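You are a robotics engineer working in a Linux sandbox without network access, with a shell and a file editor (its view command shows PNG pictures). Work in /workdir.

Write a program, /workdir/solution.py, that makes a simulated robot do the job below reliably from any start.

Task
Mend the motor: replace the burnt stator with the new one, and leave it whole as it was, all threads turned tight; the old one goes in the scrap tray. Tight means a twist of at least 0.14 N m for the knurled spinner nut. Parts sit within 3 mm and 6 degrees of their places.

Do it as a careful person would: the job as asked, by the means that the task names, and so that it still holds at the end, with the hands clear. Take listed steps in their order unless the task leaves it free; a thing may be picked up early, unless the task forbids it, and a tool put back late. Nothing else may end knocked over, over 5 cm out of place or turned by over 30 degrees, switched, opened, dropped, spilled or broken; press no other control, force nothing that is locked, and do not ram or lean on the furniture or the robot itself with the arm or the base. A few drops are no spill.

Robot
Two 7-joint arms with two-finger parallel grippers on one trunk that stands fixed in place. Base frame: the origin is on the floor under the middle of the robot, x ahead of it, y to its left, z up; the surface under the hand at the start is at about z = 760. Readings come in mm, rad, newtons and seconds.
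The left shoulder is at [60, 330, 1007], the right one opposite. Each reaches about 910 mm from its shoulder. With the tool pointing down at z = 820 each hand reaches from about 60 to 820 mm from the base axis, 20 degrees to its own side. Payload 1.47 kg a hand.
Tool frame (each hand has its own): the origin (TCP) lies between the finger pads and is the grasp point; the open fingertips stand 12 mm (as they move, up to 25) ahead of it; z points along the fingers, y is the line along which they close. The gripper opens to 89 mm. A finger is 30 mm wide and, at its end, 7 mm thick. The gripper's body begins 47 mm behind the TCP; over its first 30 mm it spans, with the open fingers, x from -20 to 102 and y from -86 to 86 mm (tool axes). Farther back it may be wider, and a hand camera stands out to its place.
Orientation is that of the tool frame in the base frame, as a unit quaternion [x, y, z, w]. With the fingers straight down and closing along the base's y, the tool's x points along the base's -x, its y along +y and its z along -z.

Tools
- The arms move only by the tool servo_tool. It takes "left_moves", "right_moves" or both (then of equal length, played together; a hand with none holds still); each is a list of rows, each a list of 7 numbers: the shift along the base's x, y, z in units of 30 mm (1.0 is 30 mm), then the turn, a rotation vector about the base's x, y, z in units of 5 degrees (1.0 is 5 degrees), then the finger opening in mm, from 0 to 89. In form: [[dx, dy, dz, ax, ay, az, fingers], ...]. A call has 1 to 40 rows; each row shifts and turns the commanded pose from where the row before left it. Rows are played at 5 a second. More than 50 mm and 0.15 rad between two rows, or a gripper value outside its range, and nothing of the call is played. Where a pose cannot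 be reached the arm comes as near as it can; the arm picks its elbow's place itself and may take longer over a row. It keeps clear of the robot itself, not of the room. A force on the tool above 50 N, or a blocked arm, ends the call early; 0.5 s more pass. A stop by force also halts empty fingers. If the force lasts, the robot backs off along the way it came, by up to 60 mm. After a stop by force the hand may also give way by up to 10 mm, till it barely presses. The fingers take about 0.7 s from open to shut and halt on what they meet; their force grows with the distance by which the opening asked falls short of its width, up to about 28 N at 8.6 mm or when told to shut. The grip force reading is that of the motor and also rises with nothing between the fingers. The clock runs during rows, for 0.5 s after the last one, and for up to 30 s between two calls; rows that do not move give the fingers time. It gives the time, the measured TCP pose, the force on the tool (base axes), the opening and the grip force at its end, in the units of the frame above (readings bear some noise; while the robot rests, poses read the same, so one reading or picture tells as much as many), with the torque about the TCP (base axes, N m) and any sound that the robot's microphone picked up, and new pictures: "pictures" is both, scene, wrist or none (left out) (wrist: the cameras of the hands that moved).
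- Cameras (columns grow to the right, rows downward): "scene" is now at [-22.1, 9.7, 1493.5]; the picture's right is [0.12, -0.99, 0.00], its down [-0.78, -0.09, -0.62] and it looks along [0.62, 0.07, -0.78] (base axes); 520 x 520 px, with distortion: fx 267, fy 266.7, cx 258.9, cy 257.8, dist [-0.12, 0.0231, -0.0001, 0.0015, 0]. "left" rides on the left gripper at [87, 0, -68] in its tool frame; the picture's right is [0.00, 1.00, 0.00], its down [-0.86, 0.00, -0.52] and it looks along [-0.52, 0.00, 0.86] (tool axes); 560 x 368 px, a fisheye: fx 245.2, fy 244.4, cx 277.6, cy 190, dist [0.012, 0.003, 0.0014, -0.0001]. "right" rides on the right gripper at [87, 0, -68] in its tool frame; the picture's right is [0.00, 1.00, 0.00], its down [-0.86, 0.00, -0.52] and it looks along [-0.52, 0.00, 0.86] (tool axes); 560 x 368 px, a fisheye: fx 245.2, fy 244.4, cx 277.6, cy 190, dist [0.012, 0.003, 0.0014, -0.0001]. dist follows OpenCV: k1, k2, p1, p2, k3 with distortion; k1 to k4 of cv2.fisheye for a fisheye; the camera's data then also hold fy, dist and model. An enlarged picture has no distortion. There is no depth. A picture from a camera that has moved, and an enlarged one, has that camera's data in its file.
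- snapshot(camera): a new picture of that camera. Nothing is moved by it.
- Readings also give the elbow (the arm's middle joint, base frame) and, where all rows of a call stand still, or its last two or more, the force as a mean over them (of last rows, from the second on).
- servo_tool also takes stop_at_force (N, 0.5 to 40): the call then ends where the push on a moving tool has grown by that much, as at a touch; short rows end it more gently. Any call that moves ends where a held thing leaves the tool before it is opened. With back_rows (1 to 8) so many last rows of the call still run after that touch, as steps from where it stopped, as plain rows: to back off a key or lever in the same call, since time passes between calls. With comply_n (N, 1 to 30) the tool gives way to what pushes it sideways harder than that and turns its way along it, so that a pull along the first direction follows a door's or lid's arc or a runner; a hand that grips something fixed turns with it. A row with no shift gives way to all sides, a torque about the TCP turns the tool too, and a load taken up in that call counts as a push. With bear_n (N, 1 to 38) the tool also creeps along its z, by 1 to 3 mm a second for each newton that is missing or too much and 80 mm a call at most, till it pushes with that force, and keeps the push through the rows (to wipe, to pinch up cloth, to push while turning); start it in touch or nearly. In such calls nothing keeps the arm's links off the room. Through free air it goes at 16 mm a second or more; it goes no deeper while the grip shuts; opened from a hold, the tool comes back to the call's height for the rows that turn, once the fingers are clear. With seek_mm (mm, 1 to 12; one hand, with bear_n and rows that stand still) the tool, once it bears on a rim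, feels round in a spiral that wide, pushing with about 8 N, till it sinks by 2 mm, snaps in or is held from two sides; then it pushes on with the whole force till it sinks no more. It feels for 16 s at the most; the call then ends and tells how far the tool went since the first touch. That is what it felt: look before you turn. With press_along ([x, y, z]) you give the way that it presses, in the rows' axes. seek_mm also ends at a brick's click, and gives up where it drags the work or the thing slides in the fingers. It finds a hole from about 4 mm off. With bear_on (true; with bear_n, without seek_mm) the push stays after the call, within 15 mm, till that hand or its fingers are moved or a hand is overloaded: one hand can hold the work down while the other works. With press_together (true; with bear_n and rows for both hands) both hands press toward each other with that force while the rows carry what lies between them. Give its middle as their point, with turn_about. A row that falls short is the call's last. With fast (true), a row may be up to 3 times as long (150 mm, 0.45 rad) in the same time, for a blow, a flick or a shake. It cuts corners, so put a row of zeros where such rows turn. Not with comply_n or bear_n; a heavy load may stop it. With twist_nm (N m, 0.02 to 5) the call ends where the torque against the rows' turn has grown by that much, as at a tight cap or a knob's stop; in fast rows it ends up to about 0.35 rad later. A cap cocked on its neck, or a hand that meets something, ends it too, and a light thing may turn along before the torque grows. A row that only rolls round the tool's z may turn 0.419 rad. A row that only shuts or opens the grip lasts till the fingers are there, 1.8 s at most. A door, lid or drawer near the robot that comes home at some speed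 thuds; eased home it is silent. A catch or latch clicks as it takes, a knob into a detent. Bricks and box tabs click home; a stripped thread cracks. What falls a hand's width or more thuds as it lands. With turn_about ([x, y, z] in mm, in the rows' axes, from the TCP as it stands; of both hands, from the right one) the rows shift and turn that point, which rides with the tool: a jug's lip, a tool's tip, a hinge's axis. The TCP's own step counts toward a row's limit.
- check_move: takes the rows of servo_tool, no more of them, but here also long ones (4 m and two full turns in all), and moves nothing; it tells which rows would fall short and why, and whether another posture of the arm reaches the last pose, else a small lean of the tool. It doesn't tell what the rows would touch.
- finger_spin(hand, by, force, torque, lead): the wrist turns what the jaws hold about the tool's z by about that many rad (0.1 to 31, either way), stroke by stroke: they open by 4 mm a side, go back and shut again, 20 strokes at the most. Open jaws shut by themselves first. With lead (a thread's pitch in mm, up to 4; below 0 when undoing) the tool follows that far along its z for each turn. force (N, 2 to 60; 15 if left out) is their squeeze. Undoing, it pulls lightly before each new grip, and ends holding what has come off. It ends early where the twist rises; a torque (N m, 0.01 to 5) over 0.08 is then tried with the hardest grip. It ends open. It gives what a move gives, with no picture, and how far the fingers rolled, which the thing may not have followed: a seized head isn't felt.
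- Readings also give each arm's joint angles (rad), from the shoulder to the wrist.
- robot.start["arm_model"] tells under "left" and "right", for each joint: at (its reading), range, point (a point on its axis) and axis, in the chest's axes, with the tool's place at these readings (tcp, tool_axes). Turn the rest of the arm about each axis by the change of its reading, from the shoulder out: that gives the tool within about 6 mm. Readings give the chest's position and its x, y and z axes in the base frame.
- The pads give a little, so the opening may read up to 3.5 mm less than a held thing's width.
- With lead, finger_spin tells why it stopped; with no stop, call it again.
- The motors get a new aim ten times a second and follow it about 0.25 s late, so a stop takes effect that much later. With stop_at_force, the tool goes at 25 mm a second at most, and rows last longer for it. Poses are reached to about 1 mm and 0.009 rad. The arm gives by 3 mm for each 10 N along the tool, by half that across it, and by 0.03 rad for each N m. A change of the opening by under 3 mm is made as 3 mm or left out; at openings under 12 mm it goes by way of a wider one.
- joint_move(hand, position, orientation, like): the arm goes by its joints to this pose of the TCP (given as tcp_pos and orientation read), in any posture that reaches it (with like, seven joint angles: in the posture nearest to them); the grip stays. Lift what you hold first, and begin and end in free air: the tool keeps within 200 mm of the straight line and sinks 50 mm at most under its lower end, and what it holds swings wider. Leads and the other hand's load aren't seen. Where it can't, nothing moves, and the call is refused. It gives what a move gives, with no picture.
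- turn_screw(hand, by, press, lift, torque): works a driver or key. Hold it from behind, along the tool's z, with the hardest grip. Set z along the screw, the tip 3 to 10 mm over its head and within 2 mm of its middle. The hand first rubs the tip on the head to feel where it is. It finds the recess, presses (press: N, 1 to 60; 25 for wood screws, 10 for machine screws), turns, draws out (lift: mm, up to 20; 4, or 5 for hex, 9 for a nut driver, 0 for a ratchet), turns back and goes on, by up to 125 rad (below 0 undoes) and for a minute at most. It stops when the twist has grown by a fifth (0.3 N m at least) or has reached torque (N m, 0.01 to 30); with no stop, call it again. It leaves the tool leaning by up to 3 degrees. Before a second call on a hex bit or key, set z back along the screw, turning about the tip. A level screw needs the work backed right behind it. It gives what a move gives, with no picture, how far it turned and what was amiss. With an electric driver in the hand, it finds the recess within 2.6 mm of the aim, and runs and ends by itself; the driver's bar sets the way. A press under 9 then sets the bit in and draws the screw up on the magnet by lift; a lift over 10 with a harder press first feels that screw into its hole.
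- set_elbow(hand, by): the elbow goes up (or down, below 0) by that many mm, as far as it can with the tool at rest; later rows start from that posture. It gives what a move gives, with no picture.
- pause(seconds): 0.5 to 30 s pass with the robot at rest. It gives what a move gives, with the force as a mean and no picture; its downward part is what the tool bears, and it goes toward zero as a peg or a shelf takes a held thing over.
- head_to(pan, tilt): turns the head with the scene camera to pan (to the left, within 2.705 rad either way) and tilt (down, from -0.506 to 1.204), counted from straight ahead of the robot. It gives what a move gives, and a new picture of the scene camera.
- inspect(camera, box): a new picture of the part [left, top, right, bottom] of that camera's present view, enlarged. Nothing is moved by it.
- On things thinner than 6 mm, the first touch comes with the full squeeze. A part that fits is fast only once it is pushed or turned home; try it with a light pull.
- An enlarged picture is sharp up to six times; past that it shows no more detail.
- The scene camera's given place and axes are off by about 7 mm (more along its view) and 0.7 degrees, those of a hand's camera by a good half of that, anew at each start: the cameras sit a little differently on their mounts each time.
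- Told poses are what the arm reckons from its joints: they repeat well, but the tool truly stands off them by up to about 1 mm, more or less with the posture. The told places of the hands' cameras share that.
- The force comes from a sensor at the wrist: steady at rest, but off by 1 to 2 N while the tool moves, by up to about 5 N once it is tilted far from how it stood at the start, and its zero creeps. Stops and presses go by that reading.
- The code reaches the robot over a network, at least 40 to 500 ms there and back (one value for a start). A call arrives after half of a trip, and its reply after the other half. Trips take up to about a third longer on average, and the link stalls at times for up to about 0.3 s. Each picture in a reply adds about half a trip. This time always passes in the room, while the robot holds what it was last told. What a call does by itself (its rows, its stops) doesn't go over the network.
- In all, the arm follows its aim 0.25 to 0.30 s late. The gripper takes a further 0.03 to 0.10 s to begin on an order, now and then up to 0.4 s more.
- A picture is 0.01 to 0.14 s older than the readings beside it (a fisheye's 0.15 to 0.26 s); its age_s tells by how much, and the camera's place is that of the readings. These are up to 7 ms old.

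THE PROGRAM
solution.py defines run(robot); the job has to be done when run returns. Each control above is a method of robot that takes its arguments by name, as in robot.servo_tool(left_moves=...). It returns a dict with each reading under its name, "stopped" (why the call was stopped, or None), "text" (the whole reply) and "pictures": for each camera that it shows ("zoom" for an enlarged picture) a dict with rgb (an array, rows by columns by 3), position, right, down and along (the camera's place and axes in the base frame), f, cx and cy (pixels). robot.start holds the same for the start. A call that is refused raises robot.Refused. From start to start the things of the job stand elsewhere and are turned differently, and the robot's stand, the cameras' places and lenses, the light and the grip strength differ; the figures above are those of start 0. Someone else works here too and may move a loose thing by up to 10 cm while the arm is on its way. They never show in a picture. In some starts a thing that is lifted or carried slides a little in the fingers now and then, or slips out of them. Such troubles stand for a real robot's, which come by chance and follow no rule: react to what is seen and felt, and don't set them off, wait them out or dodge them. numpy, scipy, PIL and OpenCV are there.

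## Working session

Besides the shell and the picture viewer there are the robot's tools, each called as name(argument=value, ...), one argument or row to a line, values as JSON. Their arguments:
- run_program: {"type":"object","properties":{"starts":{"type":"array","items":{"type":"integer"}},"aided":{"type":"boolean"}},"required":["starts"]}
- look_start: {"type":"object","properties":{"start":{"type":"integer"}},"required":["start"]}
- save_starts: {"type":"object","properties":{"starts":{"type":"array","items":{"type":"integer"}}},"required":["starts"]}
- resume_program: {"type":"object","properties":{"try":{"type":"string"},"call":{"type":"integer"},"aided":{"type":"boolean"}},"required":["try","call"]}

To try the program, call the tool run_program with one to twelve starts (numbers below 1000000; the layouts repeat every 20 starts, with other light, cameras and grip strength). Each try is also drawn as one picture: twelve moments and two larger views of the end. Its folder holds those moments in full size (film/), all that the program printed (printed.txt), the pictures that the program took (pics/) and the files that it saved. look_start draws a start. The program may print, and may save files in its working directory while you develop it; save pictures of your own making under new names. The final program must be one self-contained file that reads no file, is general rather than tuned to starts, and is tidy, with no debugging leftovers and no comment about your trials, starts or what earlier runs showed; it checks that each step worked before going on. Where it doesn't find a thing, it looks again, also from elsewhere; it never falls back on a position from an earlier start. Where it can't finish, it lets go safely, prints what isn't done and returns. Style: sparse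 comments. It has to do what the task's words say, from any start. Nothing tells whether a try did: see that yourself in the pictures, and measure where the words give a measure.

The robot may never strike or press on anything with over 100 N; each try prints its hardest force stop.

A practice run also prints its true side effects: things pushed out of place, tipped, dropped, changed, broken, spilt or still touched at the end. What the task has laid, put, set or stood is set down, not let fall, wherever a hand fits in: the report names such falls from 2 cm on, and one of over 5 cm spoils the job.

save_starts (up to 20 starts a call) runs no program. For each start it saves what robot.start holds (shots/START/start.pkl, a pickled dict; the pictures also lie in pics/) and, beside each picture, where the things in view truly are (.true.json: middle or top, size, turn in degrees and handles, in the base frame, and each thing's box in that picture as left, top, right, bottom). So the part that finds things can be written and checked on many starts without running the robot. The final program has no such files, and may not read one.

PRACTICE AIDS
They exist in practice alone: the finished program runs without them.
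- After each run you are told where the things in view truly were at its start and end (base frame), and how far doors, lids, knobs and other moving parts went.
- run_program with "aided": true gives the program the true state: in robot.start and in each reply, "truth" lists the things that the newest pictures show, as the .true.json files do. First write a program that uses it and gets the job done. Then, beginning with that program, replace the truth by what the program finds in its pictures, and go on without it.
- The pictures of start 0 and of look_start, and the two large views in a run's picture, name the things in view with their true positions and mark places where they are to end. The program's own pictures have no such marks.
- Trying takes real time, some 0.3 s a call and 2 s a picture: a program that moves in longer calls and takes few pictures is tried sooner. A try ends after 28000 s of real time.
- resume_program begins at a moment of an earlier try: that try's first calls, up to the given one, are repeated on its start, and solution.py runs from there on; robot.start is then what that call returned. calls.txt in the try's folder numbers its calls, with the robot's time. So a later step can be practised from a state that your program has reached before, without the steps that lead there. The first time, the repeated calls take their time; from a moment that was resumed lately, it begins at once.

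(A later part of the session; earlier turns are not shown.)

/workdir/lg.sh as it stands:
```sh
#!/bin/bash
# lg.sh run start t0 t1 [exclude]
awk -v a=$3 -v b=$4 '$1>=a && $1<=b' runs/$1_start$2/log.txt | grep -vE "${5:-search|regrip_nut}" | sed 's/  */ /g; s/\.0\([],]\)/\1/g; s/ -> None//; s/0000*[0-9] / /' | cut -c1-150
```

run_program(
  starts=[101,103,104,105,107,108,109,111,112,114,116,118],
  aided=true,
)

```text
start 101: the program ran to its end; ended at 498 s after 324 calls; force stops 0; side effects: none; picture: runs/019_start101/film.png
truly, at the start (base frame, mm): new stator middle [439.0, 42.0, 777.0], turned -164.0 degrees; motor bell middle [507.0, 146.0, 831.0], turned -90.0 degrees; long carbon propeller middle [507.0, 146.0, 849.0], turned -90.0 degrees; red drive washer middle [507.0, 146.0, 859.0], turned -90.0 degrees; knurled spinner nut middle [507.0, 146.0, 877.0], turned -90.0 degrees; burnt stator middle [507.0, 146.0, 828.0], turned -90.0 degrees; scrap tray top [488.0, -65.0, 773.0], turned -125.0 degrees; scrap tray middle [488.0, -65.0, 781.0], turned -125.0 degrees; thrust stand middle [507.0, 146.0, 821.0], turned -90.0 degrees; lid middle [684.0, -105.0, 866.0], turned -90.0 degrees; teal kit board middle [507.0, 146.0, 764.0], turned -90.0 degrees; propeller tub middle [684.0, -105.0, 814.0], turned -90.0 degrees; memory card middle [411.0, 604.0, 765.0], turned -3.0 degrees; memory card middle [438.0, 604.0, 765.0], turned 0.0 degrees; memory card middle [465.0, 604.0, 765.0], turned 3.0 degrees; yaw stick middle [745.0, 374.0, 810.0], turned to -0.0 degrees (shut 0.0, open 25.0)
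truly, at the end (base frame, mm): new stator middle [507.0, 146.0, 828.0], turned -151.0 degrees; motor bell middle [507.0, 146.0, 831.0], turned -96.0 degrees; long carbon propeller middle [507.0, 147.0, 849.0], turned -90.0 degrees; red drive washer middle [507.0, 147.0, 859.0], turned -90.0 degrees; knurled spinner nut middle [508.0, 146.0, 877.0], turned -6.0 degrees; burnt stator middle [489.0, -65.0, 781.0], turned 150.0 degrees; scrap tray top [488.0, -65.0, 773.0], turned -125.0 degrees; memory card middle [411.0, 604.0, 765.0], turned -3.0 degrees; memory card middle [438.0, 604.0, 765.0], turned 0.0 degrees; memory card middle [465.0, 604.0, 765.0], turned 3.0 degrees; usb stick middle [532.0, 604.0, 768.0], turned 6.0 degrees; parts tray middle [532.0, 677.0, 777.0], turned 0.0 degrees
truly, parts that move: yaw stick turns from 0 (shut) to 25 (open) degrees: -0 at the start, -0 to -0 on the way, -0 at the end; rear left drone arm turns from 0 (shut) to 52 (open) degrees: 52 at the start, 52 to 52 on the way, 52 at the end; throttle stick turns from 0 (shut) to 25 (open) degrees: -0 at the start, -0 to -0 on the way, -0 at the end; dotted left-hand rear propeller turns from 0 (shut) to 360 (open) degrees: -0 at the start, -0 to -0 on the way, -0 at the end; remote's PHOTO button slides from 0 (shut) to 2 (open) mm: -0 at the start, -0 to -0 on the way, -0 at the end; remote's COMPASS button slides from 0 (shut) to 2 (open) mm: -0 at the start, -0 to -0 on the way, -0 at the end; remote's LEVEL button slides from 0 (shut) to 2 (open) mm: -0 at the start, -0 to -0 on the way, -0 at the end; remote's MOTORS button slides from 0 (shut) to 2 (open) mm: -0 at the start, -0 to -0 on the way, -0 at the end
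294 Again: the propeller slipped out of the fingers
The motor is mended

start 103: the program ran to its end; ended at 528 s after 331 calls; force stops 0; side effects: none; picture: runs/019_start103/film.png
truly, at the start (base frame, mm): new stator middle [438.0, 40.0, 777.0], turned 120.0 degrees; motor bell middle [457.0, 196.0, 831.0], turned -90.0 degrees; long carbon propeller middle [457.0, 196.0, 849.0], turned -90.0 degrees; red drive washer middle [457.0, 196.0, 859.0], turned -90.0 degrees; knurled spinner nut middle [457.0, 196.0, 877.0], turned -90.0 degrees; burnt stator middle [457.0, 196.0, 828.0], turned -90.0 degrees; scrap tray top [477.0, -66.0, 773.0], turned -90.0 degrees; scrap tray middle [477.0, -66.0, 781.0], turned -90.0 degrees; lid middle [634.0, -55.0, 866.0], turned -90.0 degrees; thrust stand middle [457.0, 196.0, 821.0], turned -90.0 degrees; teal kit board middle [457.0, 196.0, 764.0], turned -90.0 degrees; propeller tub middle [634.0, -55.0, 814.0], turned -90.0 degrees; motor leaflet middle [675.0, 196.0, 875.0], turned -90.0 degrees; remote's COMPASS button middle [647.0, 449.0, 793.0], slid to -0.0 (shut 0.0, open 2.0)
truly, at the end (base frame, mm): new stator middle [457.0, 196.0, 828.0], turned 30.0 degrees; motor bell middle [458.0, 196.0, 831.0], turned -89.0 degrees; long carbon propeller middle [494.0, 406.0, 774.0], turned -91.0 degrees; red drive washer middle [403.0, 402.0, 773.0], turned -90.0 degrees; knurled spinner nut middle [404.0, 348.0, 783.0], turned -53.0 degrees; burnt stator middle [477.0, -67.0, 781.0], turned 0.0 degrees; scrap tray top [477.0, -66.0, 773.0], turned -90.0 degrees; memory card middle [361.0, 654.0, 765.0], turned -3.0 degrees; memory card middle [388.0, 654.0, 765.0], turned 0.0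 degrees; memory card middle [415.0, 654.0, 765.0], turned 3.0 degrees; usb stick middle [482.0, 654.0, 768.0], turned 6.0 degrees; thrust stand middle [457.0, 196.0, 821.0], turned -90.0 degrees; teal kit board middle [457.0, 196.0, 764.0], turned -90.0 degrees; remote's LEVEL button middle [643.0, 477.0, 793.0], slid to -0.0 (shut 0.0, open 2.0); remote's MOTORS button middle [640.0, 504.0, 793.0], slid to -0.0 (shut 0.0, open 2.0); remote's COMPASS button middle [647.0, 449.0, 793.0], slid to -0.0 (shut 0.0, open 2.0)
truly, parts that move: remote's COMPASS button slides from 0 (shut) to 2 (open) mm: -0 at the start, -0 to -0 on the way, -0 at the end; yaw stick turns from 0 (shut) to 25 (open) degrees: -0 at the start, -0 to -0 on the way, -0 at the end; remote's LEVEL button slides from 0 (shut) to 2 (open) mm: -0 at the start, -0 to -0 on the way, -0 at the end; remote's MOTORS button slides from 0 (shut) to 2 (open) mm: -0 at the start, -0 to -0 on the way, -0 at the end; remote's POWER button slides from 0 (shut) to 2 (open) mm: -0 at the start, -0 to -0 on the way, -0 at the end; camera tilt slider slides from 0 (shut) to 32 (open) mm: 0 at the start, 0 to 0 on the way, 0 at the end; throttle stick turns from 0 (shut) to 25 (open) degrees: -0 at the start, -0 to -0 on the way, -0 at the end; dotted left-hand rear propeller turns from 0 (shut) to 360 (open) degrees: -0 at the start, -0 to -0 on the way, -0 at the end
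300 Again: the bell is not on its seat
356 Again: the left hand did not get to its place
381 Again: the left hand did not get to its place
456 Again: the bell is not on its seat
Stopped: the bell was not found. Not done: fit the bell, fit the propeller, fit the drive washer, screw the nut tight

start 104: the program ran to its end; ended at 347 s after 211 calls; force stops 0; side effects: none; picture: runs/019_start104/film.png
truly, at the start (base frame, mm): new stator middle [552.0, 79.0, 777.0], turned 136.0 degrees; motor bell middle [507.0, 196.0, 831.0], turned -90.0 degrees; long carbon propeller middle [507.0, 196.0, 849.0], turned -90.0 degrees; red drive washer middle [507.0, 196.0, 859.0], turned -90.0 degrees; knurled spinner nut middle [507.0, 196.0, 877.0], turned -90.0 degrees; burnt stator middle [507.0, 196.0, 828.0], turned -90.0 degrees; scrap tray top [527.0, -66.0, 773.0], turned -90.0 degrees; remote's MOTORS button middle [690.0, 505.0, 793.0], slid to -0.0 (shut 0.0, open 2.0); remote's POWER button middle [686.0, 532.0, 793.0], slid to -0.0 (shut 0.0, open 2.0); scrap tray middle [527.0, -66.0, 781.0], turned -90.0 degrees; yaw stick middle [745.0, 425.0, 810.0], turned to -0.0 degrees (shut 0.0, open 25.0); throttle stick middle [731.0, 540.0, 810.0], turned to -0.0 degrees (shut 0.0, open 25.0); thrust stand middle [507.0, 196.0, 821.0], turned -90.0 degrees; usb stick middle [532.0, 654.0, 768.0], turned 6.0 degrees; memory card middle [465.0, 654.0, 765.0], turned 3.0 degrees; lid middle [684.0, -55.0, 866.0], turned -90.0 degrees
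truly, at the end (base frame, mm): new stator middle [507.0, 196.0, 828.0], turned 60.0 degrees; motor bell middle [455.0, 471.0, 781.0], turned -90.0 degrees; long carbon propeller middle [540.0, 406.0, 774.0], turned -90.0 degrees; red drive washer middle [450.0, 401.0, 773.0], turned -90.0 degrees; knurled spinner nut middle [451.0, 346.0, 783.0], turned -52.0 degrees; burnt stator middle [527.0, -66.0, 781.0], turned 0.0 degrees; scrap tray top [527.0, -66.0, 773.0], turned -90.0 degrees; memory card middle [411.0, 654.0, 765.0], turned -3.0 degrees; memory card middle [438.0, 654.0, 765.0], turned 0.0 degrees; memory card middle [465.0, 654.0, 765.0], turned 3.0 degrees; usb stick middle [532.0, 654.0, 768.0], turned 6.0 degrees; thrust stand middle [507.0, 196.0, 821.0], turned -90.0 degrees; teal kit board middle [507.0, 196.0, 764.0], turned -90.0 degrees
truly, parts that move: remote's MOTORS button slides from 0 (shut) to 2 (open) mm: -0 at the start, -0 to -0 on the way, -0 at the end; remote's POWER button slides from 0 (shut) to 2 (open) mm: -0 at the start, -0 to -0 on the way, -0 at the end; yaw stick turns from 0 (shut) to 25 (open) degrees: -0 at the start, -0 to -0 on the way, -0 at the end; throttle stick turns from 0 (shut) to 25 (open) degrees: -0 at the start, -0 to -0 on the way, -0 at the end; dotted left-hand rear propeller turns from 0 (shut) to 360 (open) degrees: -0 at the start, -0 to -0 on the way, -0 at the end; rear left drone arm turns from 0 (shut) to 52 (open) degrees: 52 at the start, 52 to 52 on the way, 52 at the end; TEST button slides from 0 (shut) to 2 (open) mm: -0 at the start, -0 to -0 on the way, -0 at the end; remote's LEVEL button slides from 0 (shut) to 2 (open) mm: -0 at the start, -0 to -0 on the way, -0 at the end
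264 Again: the new stator is not on its seat
Stopped: the new stator was not found. Not done: fit the new stator, fit the bell, fit the propeller, fit the drive washer, screw the nut tight

start 105: the program ran to its end; ended at 455 s after 282 calls; force stops 0; side effects: none; picture: runs/019_start105/film.png
truly, at the start (base frame, mm): new stator middle [544.0, 138.0, 777.0], turned -46.0 degrees; motor bell middle [607.0, 246.0, 831.0], turned -90.0 degrees; long carbon propeller middle [607.0, 246.0, 849.0], turned -90.0 degrees; red drive washer middle [607.0, 246.0, 859.0], turned -90.0 degrees; knurled spinner nut middle [607.0, 246.0, 877.0], turned -90.0 degrees; scrap tray top [577.0, 24.0, 773.0], turned 158.0 degrees; memory card middle [511.0, 704.0, 765.0], turned -3.0 degrees; scrap tray middle [577.0, 24.0, 781.0], turned 158.0 degrees; memory card middle [538.0, 704.0, 765.0], turned 0.0 degrees; memory card middle [565.0, 704.0, 765.0], turned 3.0 degrees; thrust stand middle [607.0, 246.0, 821.0], turned -90.0 degrees; teal kit board middle [607.0, 246.0, 764.0], turned -90.0 degrees; usb stick middle [632.0, 704.0, 768.0], turned 6.0 degrees
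truly, at the end (base frame, mm): new stator middle [607.0, 246.0, 828.0], turned -31.0 degrees; motor bell middle [607.0, 246.0, 831.0], turned -87.0 degrees; long carbon propeller middle [607.0, 246.0, 849.0], turned -89.0 degrees; red drive washer middle [607.0, 246.0, 859.0], turned -89.0 degrees; knurled spinner nut middle [607.0, 246.0, 877.0], turned -86.0 degrees; burnt stator middle [576.0, 24.0, 781.0], turned -105.0 degrees; scrap tray top [577.0, 24.0, 773.0], turned 158.0 degrees; memory card middle [511.0, 704.0, 765.0], turned -3.0 degrees
truly, parts that move: yaw stick turns from 0 (shut) to 25 (open) degrees: -0 at the start, -0 to -0 on the way, -0 at the end; rear left drone arm turns from 0 (shut) to 52 (open) degrees: 52 at the start, 52 to 52 on the way, 52 at the end; throttle stick turns from 0 (shut) to 25 (open) degrees: -0 at the start, -0 to -0 on the way, -0 at the end; TEST button slides from 0 (shut) to 2 (open) mm: -0 at the start, -0 to -0 on the way, -0 at the end
The motor is mended

start 107: the program ran to its end; ended at 562 s after 291 calls; force stops 0; side effects: none; picture: runs/019_start107/film.png
truly, at the start (base frame, mm): new stator middle [489.0, 11.0, 777.0], turned -56.0 degrees; motor bell middle [507.0, 146.0, 831.0], turned -90.0 degrees; long carbon propeller middle [507.0, 146.0, 849.0], turned -90.0 degrees; red drive washer middle [507.0, 146.0, 859.0], turned -90.0 degrees; knurled spinner nut middle [507.0, 146.0, 877.0], turned -90.0 degrees; burnt stator middle [507.0, 146.0, 828.0], turned -90.0 degrees; scrap tray top [527.0, -116.0, 773.0], turned -90.0 degrees; scrap tray middle [527.0, -116.0, 781.0], turned -90.0 degrees; lid middle [684.0, -105.0, 866.0], turned -90.0 degrees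; propeller tub middle [684.0, -105.0, 814.0], turned -90.0 degrees; thrust stand middle [507.0, 146.0, 821.0], turned -90.0 degrees; teal kit board middle [507.0, 146.0, 764.0], turned -90.0 degrees; motor leaflet middle [725.0, 146.0, 875.0], turned -90.0 degrees; mug middle [790.0, -222.0, 807.0], turned 0.0 degrees
truly, at the end (base frame, mm): new stator middle [508.0, 147.0, 828.0], turned -60.0 degrees; motor bell middle [508.0, 147.0, 831.0], turned -90.0 degrees; long carbon propeller middle [508.0, 147.0, 849.0], turned -90.0 degrees; red drive washer middle [508.0, 147.0, 859.0], turned -90.0 degrees; knurled spinner nut middle [508.0, 147.0, 877.0], turned -124.0 degrees; burnt stator middle [529.0, -116.0, 781.0], turned 1.0 degrees; scrap tray top [527.0, -116.0, 773.0], turned -90.0 degrees; memory card middle [411.0, 604.0, 765.0], turned -3.0 degrees; memory card middle [438.0, 604.0, 765.0], turned 0.0 degrees; memory card middle [465.0, 604.0, 765.0], turned 3.0 degrees; usb stick middle [532.0, 604.0, 768.0], turned 6.0 degrees; parts tray middle [532.0, 677.0, 777.0], turned 0.0 degrees
truly, parts that move: remote's COMPASS button slides from 0 (shut) to 2 (open) mm: -0 at the start, -0 to -0 on the way, -0 at the end; yaw stick turns from 0 (shut) to 25 (open) degrees: -0 at the start, -0 to -0 on the way, -0 at the end; remote's LEVEL button slides from 0 (shut) to 2 (open) mm: -0 at the start, -0 to -0 on the way, -0 at the end; remote's MOTORS button slides from 0 (shut) to 2 (open) mm: -0 at the start, -0 to -0 on the way, -0 at the end; remote's POWER button slides from 0 (shut) to 2 (open) mm: -0 at the start, -0 to -0 on the way, -0 at the end; throttle stick turns from 0 (shut) to 25 (open) degrees: -0 at the start, -0 to -0 on the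 way, -0 at the end; dotted left-hand rear propeller turns from 0 (shut) to 360 (open) degrees: -0 at the start, -0 to -0 on the way, -0 at the end; rear left drone arm turns from 0 (shut) to 52 (open) degrees: 52 at the start, 52 to 52 on the way, 52 at the end
The motor is mended

start 108: the program ran to its end; ended at 511 s after 338 calls; force stops 0; side effects: none; picture: runs/019_start108/film.png
truly, at the start (base frame, mm): new stator middle [577.0, -35.0, 777.0], turned -125.0 degrees; motor bell middle [557.0, 96.0, 831.0], turned -90.0 degrees; long carbon propeller middle [557.0, 96.0, 849.0], turned -90.0 degrees; red drive washer middle [557.0, 96.0, 859.0], turned -90.0 degrees; knurled spinner nut middle [557.0, 96.0, 877.0], turned -90.0 degrees; scrap tray top [577.0, -166.0, 773.0], turned -90.0 degrees; scrap tray middle [577.0, -166.0, 781.0], turned -90.0 degrees; lid middle [734.0, -155.0, 866.0], turned -90.0 degrees; thrust stand middle [557.0, 96.0, 821.0], turned -90.0 degrees; propeller tub middle [734.0, -155.0, 814.0], turned -90.0 degrees; teal kit board middle [557.0, 96.0, 764.0], turned -90.0 degrees
truly, at the end (base frame, mm): new stator middle [557.0, 96.0, 828.0], turned -120.0 degrees; motor bell middle [557.0, 96.0, 831.0], turned -91.0 degrees; long carbon propeller middle [534.0, 282.0, 774.0], turned -88.0 degrees; red drive washer middle [503.0, 300.0, 773.0], turned -90.0 degrees; knurled spinner nut middle [502.0, 247.0, 783.0], turned -87.0 degrees; burnt stator middle [576.0, -166.0, 781.0], turned 0.0 degrees; scrap tray top [577.0, -166.0, 773.0], turned -90.0 degrees; memory card middle [461.0, 554.0, 765.0], turned -3.0 degrees; memory card middle [488.0, 554.0, 765.0], turned 0.0 degrees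; memory card middle [515.0, 554.0, 765.0], turned 3.0 degrees; usb stick middle [582.0, 554.0, 768.0], turned 6.0 degrees; parts tray middle [582.0, 627.0, 777.0], turned 0.0 degrees
truly, parts that move: yaw stick turns from 0 (shut) to 25 (open) degrees: -0 at the start, -0 to -0 on the way, -0 at the end; remote's POWER button slides from 0 (shut) to 2 (open) mm: -0 at the start, -0 to -0 on the way, -0 at the end; throttle stick turns from 0 (shut) to 25 (open) degrees: -0 at the start, -0 to -0 on the way, -0 at the end; rear left drone arm turns from 0 (shut) to 52 (open) degrees: 52 at the start, 52 to 52 on the way, 52 at the end; TEST button slides from 0 (shut) to 2 (open) mm: -0 at the start, -0 to -0 on the way, -0 at the end; remote's PHOTO button slides from 0 (shut) to 2 (open) mm: -0 at the start, -0 to -0 on the way, -0 at the end; remote's COMPASS button slides from 0 (shut) to 2 (open) mm: -0 at the start, -0 to -0 on the way, -0 at the end; remote's LEVEL button slides from 0 (shut) to 2 (open) mm: -0 at the start, -0 to -0 on the way, -0 at the end
335 Again: the propeller was missed
355 Again: the propeller was missed
374 Again: the propeller was missed
394 Again: the propeller was missed
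413 Again: the propeller was missed
432 Again: the propeller was missed
450 Again: the propeller was missed
469 Again: the propeller was missed
488 Again: the propeller was missed
507 Again: the propeller was missed
Stopped: too many setbacks. Not done: fit the propeller, fit the drive washer, screw the nut tight

start 109: the program ran to its end; ended at 572 s after 316 calls; force stops 0; side effects: none; picture: runs/019_start109/film.png
truly, at the start (base frame, mm): new stator middle [556.0, -22.0, 777.0], turned 69.0 degrees; motor bell middle [607.0, 146.0, 831.0], turned -90.0 degrees; long carbon propeller middle [607.0, 146.0, 849.0], turned -90.0 degrees; red drive washer middle [607.0, 146.0, 859.0], turned -90.0 degrees; knurled spinner nut middle [607.0, 146.0, 877.0], turned -90.0 degrees; burnt stator middle [607.0, 146.0, 828.0], turned -90.0 degrees; scrap tray top [627.0, -116.0, 773.0], turned -90.0 degrees; thrust stand middle [607.0, 146.0, 821.0], turned -90.0 degrees; teal kit board middle [607.0, 146.0, 764.0], turned -90.0 degrees; scrap tray middle [627.0, -116.0, 781.0], turned -90.0 degrees; memory card middle [511.0, 604.0, 765.0], turned -3.0 degrees; memory card middle [538.0, 604.0, 765.0], turned 0.0 degrees; memory card middle [565.0, 604.0, 765.0], turned 3.0 degrees; usb stick middle [632.0, 604.0, 768.0], turned 6.0 degrees; yaw stick middle [845.0, 374.0, 810.0], turned to -0.0 degrees (shut 0.0, open 25.0)
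truly, at the end (base frame, mm): new stator middle [605.0, 146.0, 828.0], turned 62.0 degrees; motor bell middle [605.0, 146.0, 831.0], turned -89.0 degrees; long carbon propeller middle [605.0, 146.0, 849.0], turned -89.0 degrees; red drive washer middle [605.0, 146.0, 859.0], turned -89.0 degrees; knurled spinner nut middle [606.0, 146.0, 877.0], turned -18.0 degrees; burnt stator middle [625.0, -117.0, 781.0], turned 51.0 degrees; scrap tray top [627.0, -116.0, 773.0], turned -90.0 degrees; memory card middle [511.0, 604.0, 765.0], turned -3.0 degrees; memory card middle [538.0, 604.0, 765.0], turned 0.0 degrees; memory card middle [565.0, 604.0, 765.0], turned 3.0 degrees
truly, parts that move: yaw stick turns from 0 (shut) to 25 (open) degrees: -0 at the start, -0 to -0 on the way, -0 at the end; rear left drone arm turns from 0 (shut) to 52 (open) degrees: 52 at the start, 52 to 52 on the way, 52 at the end; throttle stick turns from 0 (shut) to 25 (open) degrees: -0 at the start, -0 to -0 on the way, -0 at the end; TEST button slides from 0 (shut) to 2 (open) mm: -0 at the start, -0 to -0 on the way, -0 at the end
The motor is mended

start 111: the program ran to its end; ended at 473 s after 279 calls; force stops 0; side effects: none; picture: runs/019_start111/film.png
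truly, at the start (base frame, mm): new stator middle [509.0, 134.0, 777.0], turned 81.0 degrees; motor bell middle [607.0, 196.0, 831.0], turned -90.0 degrees; long carbon propeller middle [607.0, 196.0, 849.0], turned -90.0 degrees; red drive washer middle [607.0, 196.0, 859.0], turned -90.0 degrees; knurled spinner nut middle [607.0, 196.0, 877.0], turned -90.0 degrees; scrap tray top [650.0, 50.0, 773.0], turned -15.0 degrees; thrust stand middle [607.0, 196.0, 821.0], turned -90.0 degrees; scrap tray middle [650.0, 50.0, 781.0], turned -15.0 degrees; teal kit board middle [607.0, 196.0, 764.0], turned -90.0 degrees; memory card middle [511.0, 654.0, 765.0], turned -3.0 degrees; memory card middle [538.0, 654.0, 765.0], turned 0.0 degrees; lid middle [784.0, -55.0, 866.0], turned -90.0 degrees; memory card middle [565.0, 654.0, 765.0], turned 3.0 degrees
truly, at the end (base frame, mm): new stator middle [607.0, 196.0, 828.0], turned 89.0 degrees; motor bell middle [607.0, 196.0, 831.0], turned -90.0 degrees; long carbon propeller middle [607.0, 196.0, 849.0], turned -90.0 degrees; red drive washer middle [607.0, 196.0, 859.0], turned -89.0 degrees; knurled spinner nut middle [607.0, 196.0, 877.0], turned -19.0 degrees; burnt stator middle [648.0, 51.0, 781.0], turned -110.0 degrees; scrap tray top [650.0, 50.0, 773.0], turned -15.0 degrees; memory card middle [511.0, 654.0, 765.0], turned -3.0 degrees; memory card middle [538.0, 654.0, 765.0], turned 0.0 degrees; memory card middle [565.0, 654.0, 765.0], turned 3.0 degrees
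truly, parts that move: yaw stick turns from 0 (shut) to 25 (open) degrees: -0 at the start, -0 to -0 on the way, -0 at the end; throttle stick turns from 0 (shut) to 25 (open) degrees: -0 at the start, -0 to -0 on the way, -0 at the end
The motor is mended

start 112: the program ran to its end; ended at 454 s after 257 calls; force stops 0; side effects: none; picture: runs/019_start112/film.png
truly, at the start (base frame, mm): new stator middle [612.0, 123.0, 777.0], turned -71.0 degrees; motor bell middle [557.0, 246.0, 831.0], turned -90.0 degrees; long carbon propeller middle [557.0, 246.0, 849.0], turned -90.0 degrees; red drive washer middle [557.0, 246.0, 859.0], turned -90.0 degrees; knurled spinner nut middle [557.0, 246.0, 877.0], turned -90.0 degrees; burnt stator middle [557.0, 246.0, 828.0], turned -90.0 degrees; scrap tray top [577.0, -16.0, 773.0], turned -90.0 degrees; thrust stand middle [557.0, 246.0, 821.0], turned -90.0 degrees; teal kit board middle [557.0, 246.0, 764.0], turned -90.0 degrees; scrap tray middle [577.0, -16.0, 781.0], turned -90.0 degrees; lid middle [734.0, -5.0, 866.0], turned -90.0 degrees; propeller tub middle [734.0, -5.0, 814.0], turned -90.0 degrees; motor leaflet middle [775.0, 246.0, 875.0], turned -90.0 degrees
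truly, at the end (base frame, mm): new stator middle [557.0, 246.0, 828.0], turned -151.0 degrees; motor bell middle [557.0, 246.0, 831.0], turned -90.0 degrees; long carbon propeller middle [590.0, 455.0, 774.0], turned -94.0 degrees; red drive washer middle [500.0, 451.0, 773.0], turned -91.0 degrees; knurled spinner nut middle [502.0, 397.0, 783.0], turned -46.0 degrees; burnt stator middle [576.0, -19.0, 781.0], turned -1.0 degrees; scrap tray top [577.0, -16.0, 773.0], turned -90.0 degrees; memory card middle [461.0, 704.0, 765.0], turned -3.0 degrees; thrust stand middle [557.0, 246.0, 821.0], turned -90.0 degrees; memory card middle [488.0, 704.0, 765.0], turned 0.0 degrees; teal kit board middle [557.0, 246.0, 764.0], turned -90.0 degrees; memory card middle [515.0, 704.0, 765.0], turned 3.0 degrees
truly, parts that move: yaw stick turns from 0 (shut) to 25 (open) degrees: -0 at the start, -0 to -0 on the way, -0 at the end; remote's POWER button slides from 0 (shut) to 2 (open) mm: -0 at the start, -0 to -0 on the way, -0 at the end; throttle stick turns from 0 (shut) to 25 (open) degrees: -0 at the start, -0 to -0 on the way, -0 at the end; dotted left-hand rear propeller turns from 0 (shut) to 360 (open) degrees: -0 at the start, -0 to -0 on the way, -0 at the end; rear left drone arm turns from 0 (shut) to 52 (open) degrees: 52 at the start, 52 to 52 on the way, 52 at the end; TEST button slides from 0 (shut) to 2 (open) mm: -0 at the start, -0 to -0 on the way, -0 at the end; remote's COMPASS button slides from 0 (shut) to 2 (open) mm: -0 at the start, -0 to -0 on the way, -0 at the end; remote's PHOTO button slides from 0 (shut) to 2 (open) mm: -0 at the start, -0 to -0 on the way, -0 at the end
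140 Again: the spinner nut slipped out of the fingers
346 Again: the bell is not on its seat
Stopped: the bell was not found. Not done: fit the bell, fit the propeller, fit the drive washer, screw the nut tight

start 114: the program ran to its end; ended at 525 s after 341 calls; force stops 0; side effects: none; picture: runs/019_start114/film.png
truly, at the start (base frame, mm): new stator middle [615.0, -112.0, 777.0], turned -29.0 degrees; motor bell middle [607.0, 46.0, 831.0], turned -90.0 degrees; long carbon propeller middle [607.0, 46.0, 849.0], turned -90.0 degrees; red drive washer middle [607.0, 46.0, 859.0], turned -90.0 degrees; knurled spinner nut middle [607.0, 46.0, 877.0], turned -90.0 degrees; scrap tray top [627.0, -216.0, 773.0], turned -90.0 degrees; scrap tray middle [627.0, -216.0, 781.0], turned -90.0 degrees; thrust stand middle [607.0, 46.0, 821.0], turned -90.0 degrees; lid middle [784.0, -205.0, 866.0], turned -90.0 degrees; teal kit board middle [607.0, 46.0, 764.0], turned -90.0 degrees
truly, at the end (base frame, mm): new stator middle [608.0, 46.0, 828.0], turned -30.0 degrees; motor bell middle [608.0, 46.0, 831.0], turned -90.0 degrees; long carbon propeller middle [608.0, 46.0, 849.0], turned -90.0 degrees; red drive washer middle [608.0, 46.0, 859.0], turned -90.0 degrees; knurled spinner nut middle [607.0, 46.0, 877.0], turned -30.0 degrees; burnt stator middle [626.0, -217.0, 781.0], turned 0.0 degrees; scrap tray top [627.0, -216.0, 773.0], turned -90.0 degrees; memory card middle [511.0, 504.0, 765.0], turned -3.0 degrees; memory card middle [538.0, 504.0, 765.0], turned 0.0 degrees; memory card middle [565.0, 504.0, 765.0], turned 3.0 degrees; usb stick middle [632.0, 504.0, 768.0], turned 6.0 degrees; parts tray middle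 [632.0, 577.0, 777.0], turned 0.0 degrees
truly, parts that move: yaw stick turns from 0 (shut) to 25 (open) degrees: -0 at the start, -0 to -0 on the way, -0 at the end; throttle stick turns from 0 (shut) to 25 (open) degrees: -0 at the start, -0 to -0 on the way, -0 at the end; rear left drone arm turns from 0 (shut) to 52 (open) degrees: 52 at the start, 52 to 52 on the way, 52 at the end; TEST button slides from 0 (shut) to 2 (open) mm: -0 at the start, -0 to -0 on the way, -0 at the end
The motor is mended

start 116: the program ran to its end; ended at 345 s after 179 calls; force stops 0; side effects: none; picture: runs/019_start116/film.png
truly, at the start (base frame, mm): new stator middle [495.0, 15.0, 777.0], turned -64.0 degrees; motor bell middle [507.0, 146.0, 831.0], turned -90.0 degrees; long carbon propeller middle [507.0, 146.0, 849.0], turned -90.0 degrees; red drive washer middle [507.0, 146.0, 859.0], turned -90.0 degrees; knurled spinner nut middle [507.0, 146.0, 877.0], turned -90.0 degrees; burnt stator middle [507.0, 146.0, 828.0], turned -90.0 degrees; scrap tray top [527.0, -116.0, 773.0], turned -90.0 degrees; scrap tray middle [527.0, -116.0, 781.0], turned -90.0 degrees; lid middle [684.0, -105.0, 866.0], turned -90.0 degrees; thrust stand middle [507.0, 146.0, 821.0], turned -90.0 degrees; teal kit board middle [507.0, 146.0, 764.0], turned -90.0 degrees; propeller tub middle [684.0, -105.0, 814.0], turned -90.0 degrees
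truly, at the end (base frame, mm): new stator middle [495.0, 15.0, 777.0], turned -64.0 degrees; motor bell middle [506.0, 146.0, 831.0], turned -90.0 degrees; long carbon propeller middle [541.0, 356.0, 774.0], turned -91.0 degrees; red drive washer middle [452.0, 351.0, 773.0], turned -91.0 degrees; knurled spinner nut middle [452.0, 296.0, 783.0], turned -57.0 degrees; burnt stator middle [506.0, 146.0, 828.0], turned -90.0 degrees; scrap tray top [527.0, -116.0, 773.0], turned -90.0 degrees; memory card middle [411.0, 604.0, 765.0], turned -3.0 degrees; memory card middle [438.0, 604.0, 765.0], turned 0.0 degrees; memory card middle [465.0, 604.0, 765.0], turned 3.0 degrees; usb stick middle [532.0, 604.0, 768.0], turned 6.0 degrees; parts tray middle [532.0, 677.0, 777.0], turned 0.0 degrees
truly, parts that move: yaw stick turns from 0 (shut) to 25 (open) degrees: -0 at the start, -0 to -0 on the way, -0 at the end; rear left drone arm turns from 0 (shut) to 52 (open) degrees: 52 at the start, 52 to 52 on the way, 52 at the end; throttle stick turns from 0 (shut) to 25 (open) degrees: -0 at the start, -0 to -0 on the way, -0 at the end; dotted left-hand rear propeller turns from 0 (shut) to 360 (open) degrees: -0 at the start, -0 to -0 on the way, -0 at the end; TEST button slides from 0 (shut) to 2 (open) mm: -0 at the start, -0 to -0 on the way, -0 at the end; plain right-hand front propeller turns from 0 (shut) to 360 (open) degrees: -0.2 at the start, -0.2 to -0.2 on the way, -0.2 at the end; rear left drone motor turns from 0 (shut) to 360 (open) degrees: 0 at the start, 0 to 0 on the way, 0 at the end; plain right-hand front propeller turns from 0 (shut) to 360 (open) degrees: -0.3 at the start, -0.3 to -0.3 on the way, -0.3 at the end
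268 Again: the right hand did not get to its place
Stopped: the bell was not found. Not done: take off the bell, scrap the burnt stator, fit the new stator, fit the bell, fit the propeller, fit the drive washer, screw the nut tight

start 118: the program ran to its end; ended at 522 s after 301 calls; force stops 0; side effects: none; picture: runs/019_start118/film.png
truly, at the start (base frame, mm): new stator middle [519.0, -21.0, 777.0], turned -129.0 degrees; motor bell middle [607.0, 146.0, 831.0], turned -90.0 degrees; long carbon propeller middle [607.0, 146.0, 849.0], turned -90.0 degrees; knurled spinner nut middle [607.0, 146.0, 877.0], turned -90.0 degrees; scrap tray top [606.0, -22.0, 773.0], turned -95.0 degrees; scrap tray middle [606.0, -22.0, 781.0], turned -95.0 degrees
truly, at the end (base frame, mm): new stator middle [606.0, 146.0, 828.0], turned -59.0 degrees; motor bell middle [606.0, 146.0, 831.0], turned -90.0 degrees; long carbon propeller middle [606.0, 146.0, 849.0], turned -89.0 degrees; red drive washer middle [606.0, 146.0, 859.0], turned -90.0 degrees; knurled spinner nut middle [606.0, 146.0, 877.0], turned -25.0 degrees; burnt stator middle [606.0, -23.0, 781.0], turned 170.0 degrees; scrap tray top [606.0, -22.0, 773.0], turned -95.0 degrees; memory card middle [511.0, 604.0, 765.0], turned -3.0 degrees; memory card middle [538.0, 604.0, 765.0], turned 0.0 degrees; memory card middle [565.0, 604.0, 765.0], turned 3.0 degrees
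truly, parts that move: rear left drone arm turns from 0 (shut) to 52 (open) degrees: 52 at the start, 52 to 52 on the way, 52 at the end; throttle stick turns from 0 (shut) to 25 (open) degrees: -0 at the start, -0 to -0 on the way, -0 at the end
275 Again: the new stator is turned
The motor is mended
```

```bash
cd /workdir; for x in "103 290 301" "104 255 265" "112 336 347" "116 150 185"; do set -- $x; echo == $1; ./lg.sh 019 $1 $2 $3 "regrip|lower|wiggle|grasp|regard" | grep -B2 "on_shaft" | cut -c1-120| tail -3;  done; echo; ./lg.sh 019 108 322 356 search | cut -c1-125; echo; cat runs/01[89]_*/log.txt | grep -B1 "on_shaft" | grep search | awk '{q[$4]=q[$4]" "$7} END{for(k in q) print k,q[k]}' | sed 's/ 0\./ /g'; cat runs/01[89]_*/log.txt | grep "search shaft" | awk '{print $7}' | sort | head -12 | tr '\n' ' '
```

```text
== 103
 299.5 #183 search shaft 1 q 0.79 [456.7 196.3 861.2] d [-0.1 0.3 -0. ] tilt 0.0
 299.5 #183 search bell 1 q 0.28 [456.7 196.4 832.3] d [0. 0. 0.6] tilt 0.0
 299.5 #183 on_shaft bell [456.7 196.3] yaw 29.9 T ([458, 196, 831], -90, 0)
== 104
 264.2 #159 search shaft 1 q 0.75 [505.9 196. 860.9] d [-0. 0.2 -0. ] tilt 0.0
 264.2 #159 search new 1 q 0.30 [506. 196. 827.6] d [ 0.1 0. -0.2] tilt 0.0
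 264.2 #159 on_shaft new [505.9 196. ] yaw -89.5 T ([507, 196, 828], 60, 0)
== 112
 346.2 #197 search shaft 1 q 0.76 [556.2 245.2 861.4] d [ 0.1 -0.1 0. ] tilt 0.0
 346.2 #197 search bell 1 q 0.27 [556.2 245.2 832.1] d [0. 0. 0.2] tilt 0.0
 346.2 #197 on_shaft bell [556.2 245.2] yaw 30.1 T ([557, 246, 831], -90, 0)
== 116
 175.5 #94 search shaft 1 q 0.50 [505.7 145.1 861.6] d [-0.1 0.4 -0. ] tilt 0.0
 175.5 #94 search propeller 1 q 0.43 [505.7 145.1 850.4] d [0. 0. 0.4] tilt 0.0
 175.5 #94 on_shaft propeller -> 0.36 [505.7 145.1] yaw 90.1 T ([507, 146, 849], -90, 0)

 323.4 #193 on_shaft bell -> 0.35 [558.6 96.2] yaw 28.2 T ([557, 96, 831], -91, 0)
 323.4 #193 > mount propeller
 327.5 #196 examine L propeller -> True [593.5 306.5 775.4] yaw 90.2 tilt 0.0 T ([592, 306, 774], -90, 0)
 330.9 #198 lower -> 0.10 [593.9 306. 796.4] [-0.1 -0.1 -0.2]
 335.3 #201 !! AGAIN the propeller was missed
 335.3 #201 > mount propeller
 337.9 #204 spot propeller -> [534.8 282.1 774.7] T ([534, 282, 774], -88, 0)
 343.1 #207 examine L propeller -> True [534.7 281.8 775.4] yaw 92.1 tilt 0.0 T ([534, 282, 774], -88, 0)
 348.1 #211 examine L propeller -> True [535.2 281.6 775.4] yaw 92.3 tilt 0.0 T ([534, 282, 774], -88, 0)
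 352.9 #214 lower -> 5.60 [535.5 281.4 801.9] [-0.5 0.2 0.3]
 354.8 #216 !! AGAIN the propeller was missed
 354.8 #216 > mount propeller

bell  63 60 34 66 58 67 46 63 72 51 54 77 42 74 73 28 28 28 29 59 64 54 44 64 72 54 52 57 43 47 48 27 28 56 42 31 71 48
new  48 54 54 66 66 48 63 46 52 61 30 32 47 69 47 49 48 56 46 51 56 50
washer  72 70 71 72 74 49 78 73 71 57 70 60 71 72 73 76 69 54 72 62 72 75 71 69 67 71 66 69 77 78 77
propeller  44 45 35 34 41 57 40 56 51 53 47 58 36 36 56 47 54 42 39 46 53 54 49 52 48 43 37 49 39 43 37 54
burnt  54 45 58 63 66 70 58 58 54 48 63 56 51 49 49 64 56
0.48 0.50 0.50 0.53 0.53 0.53 0.55 0.55 0.56 0.58 0.58 0.59 
```

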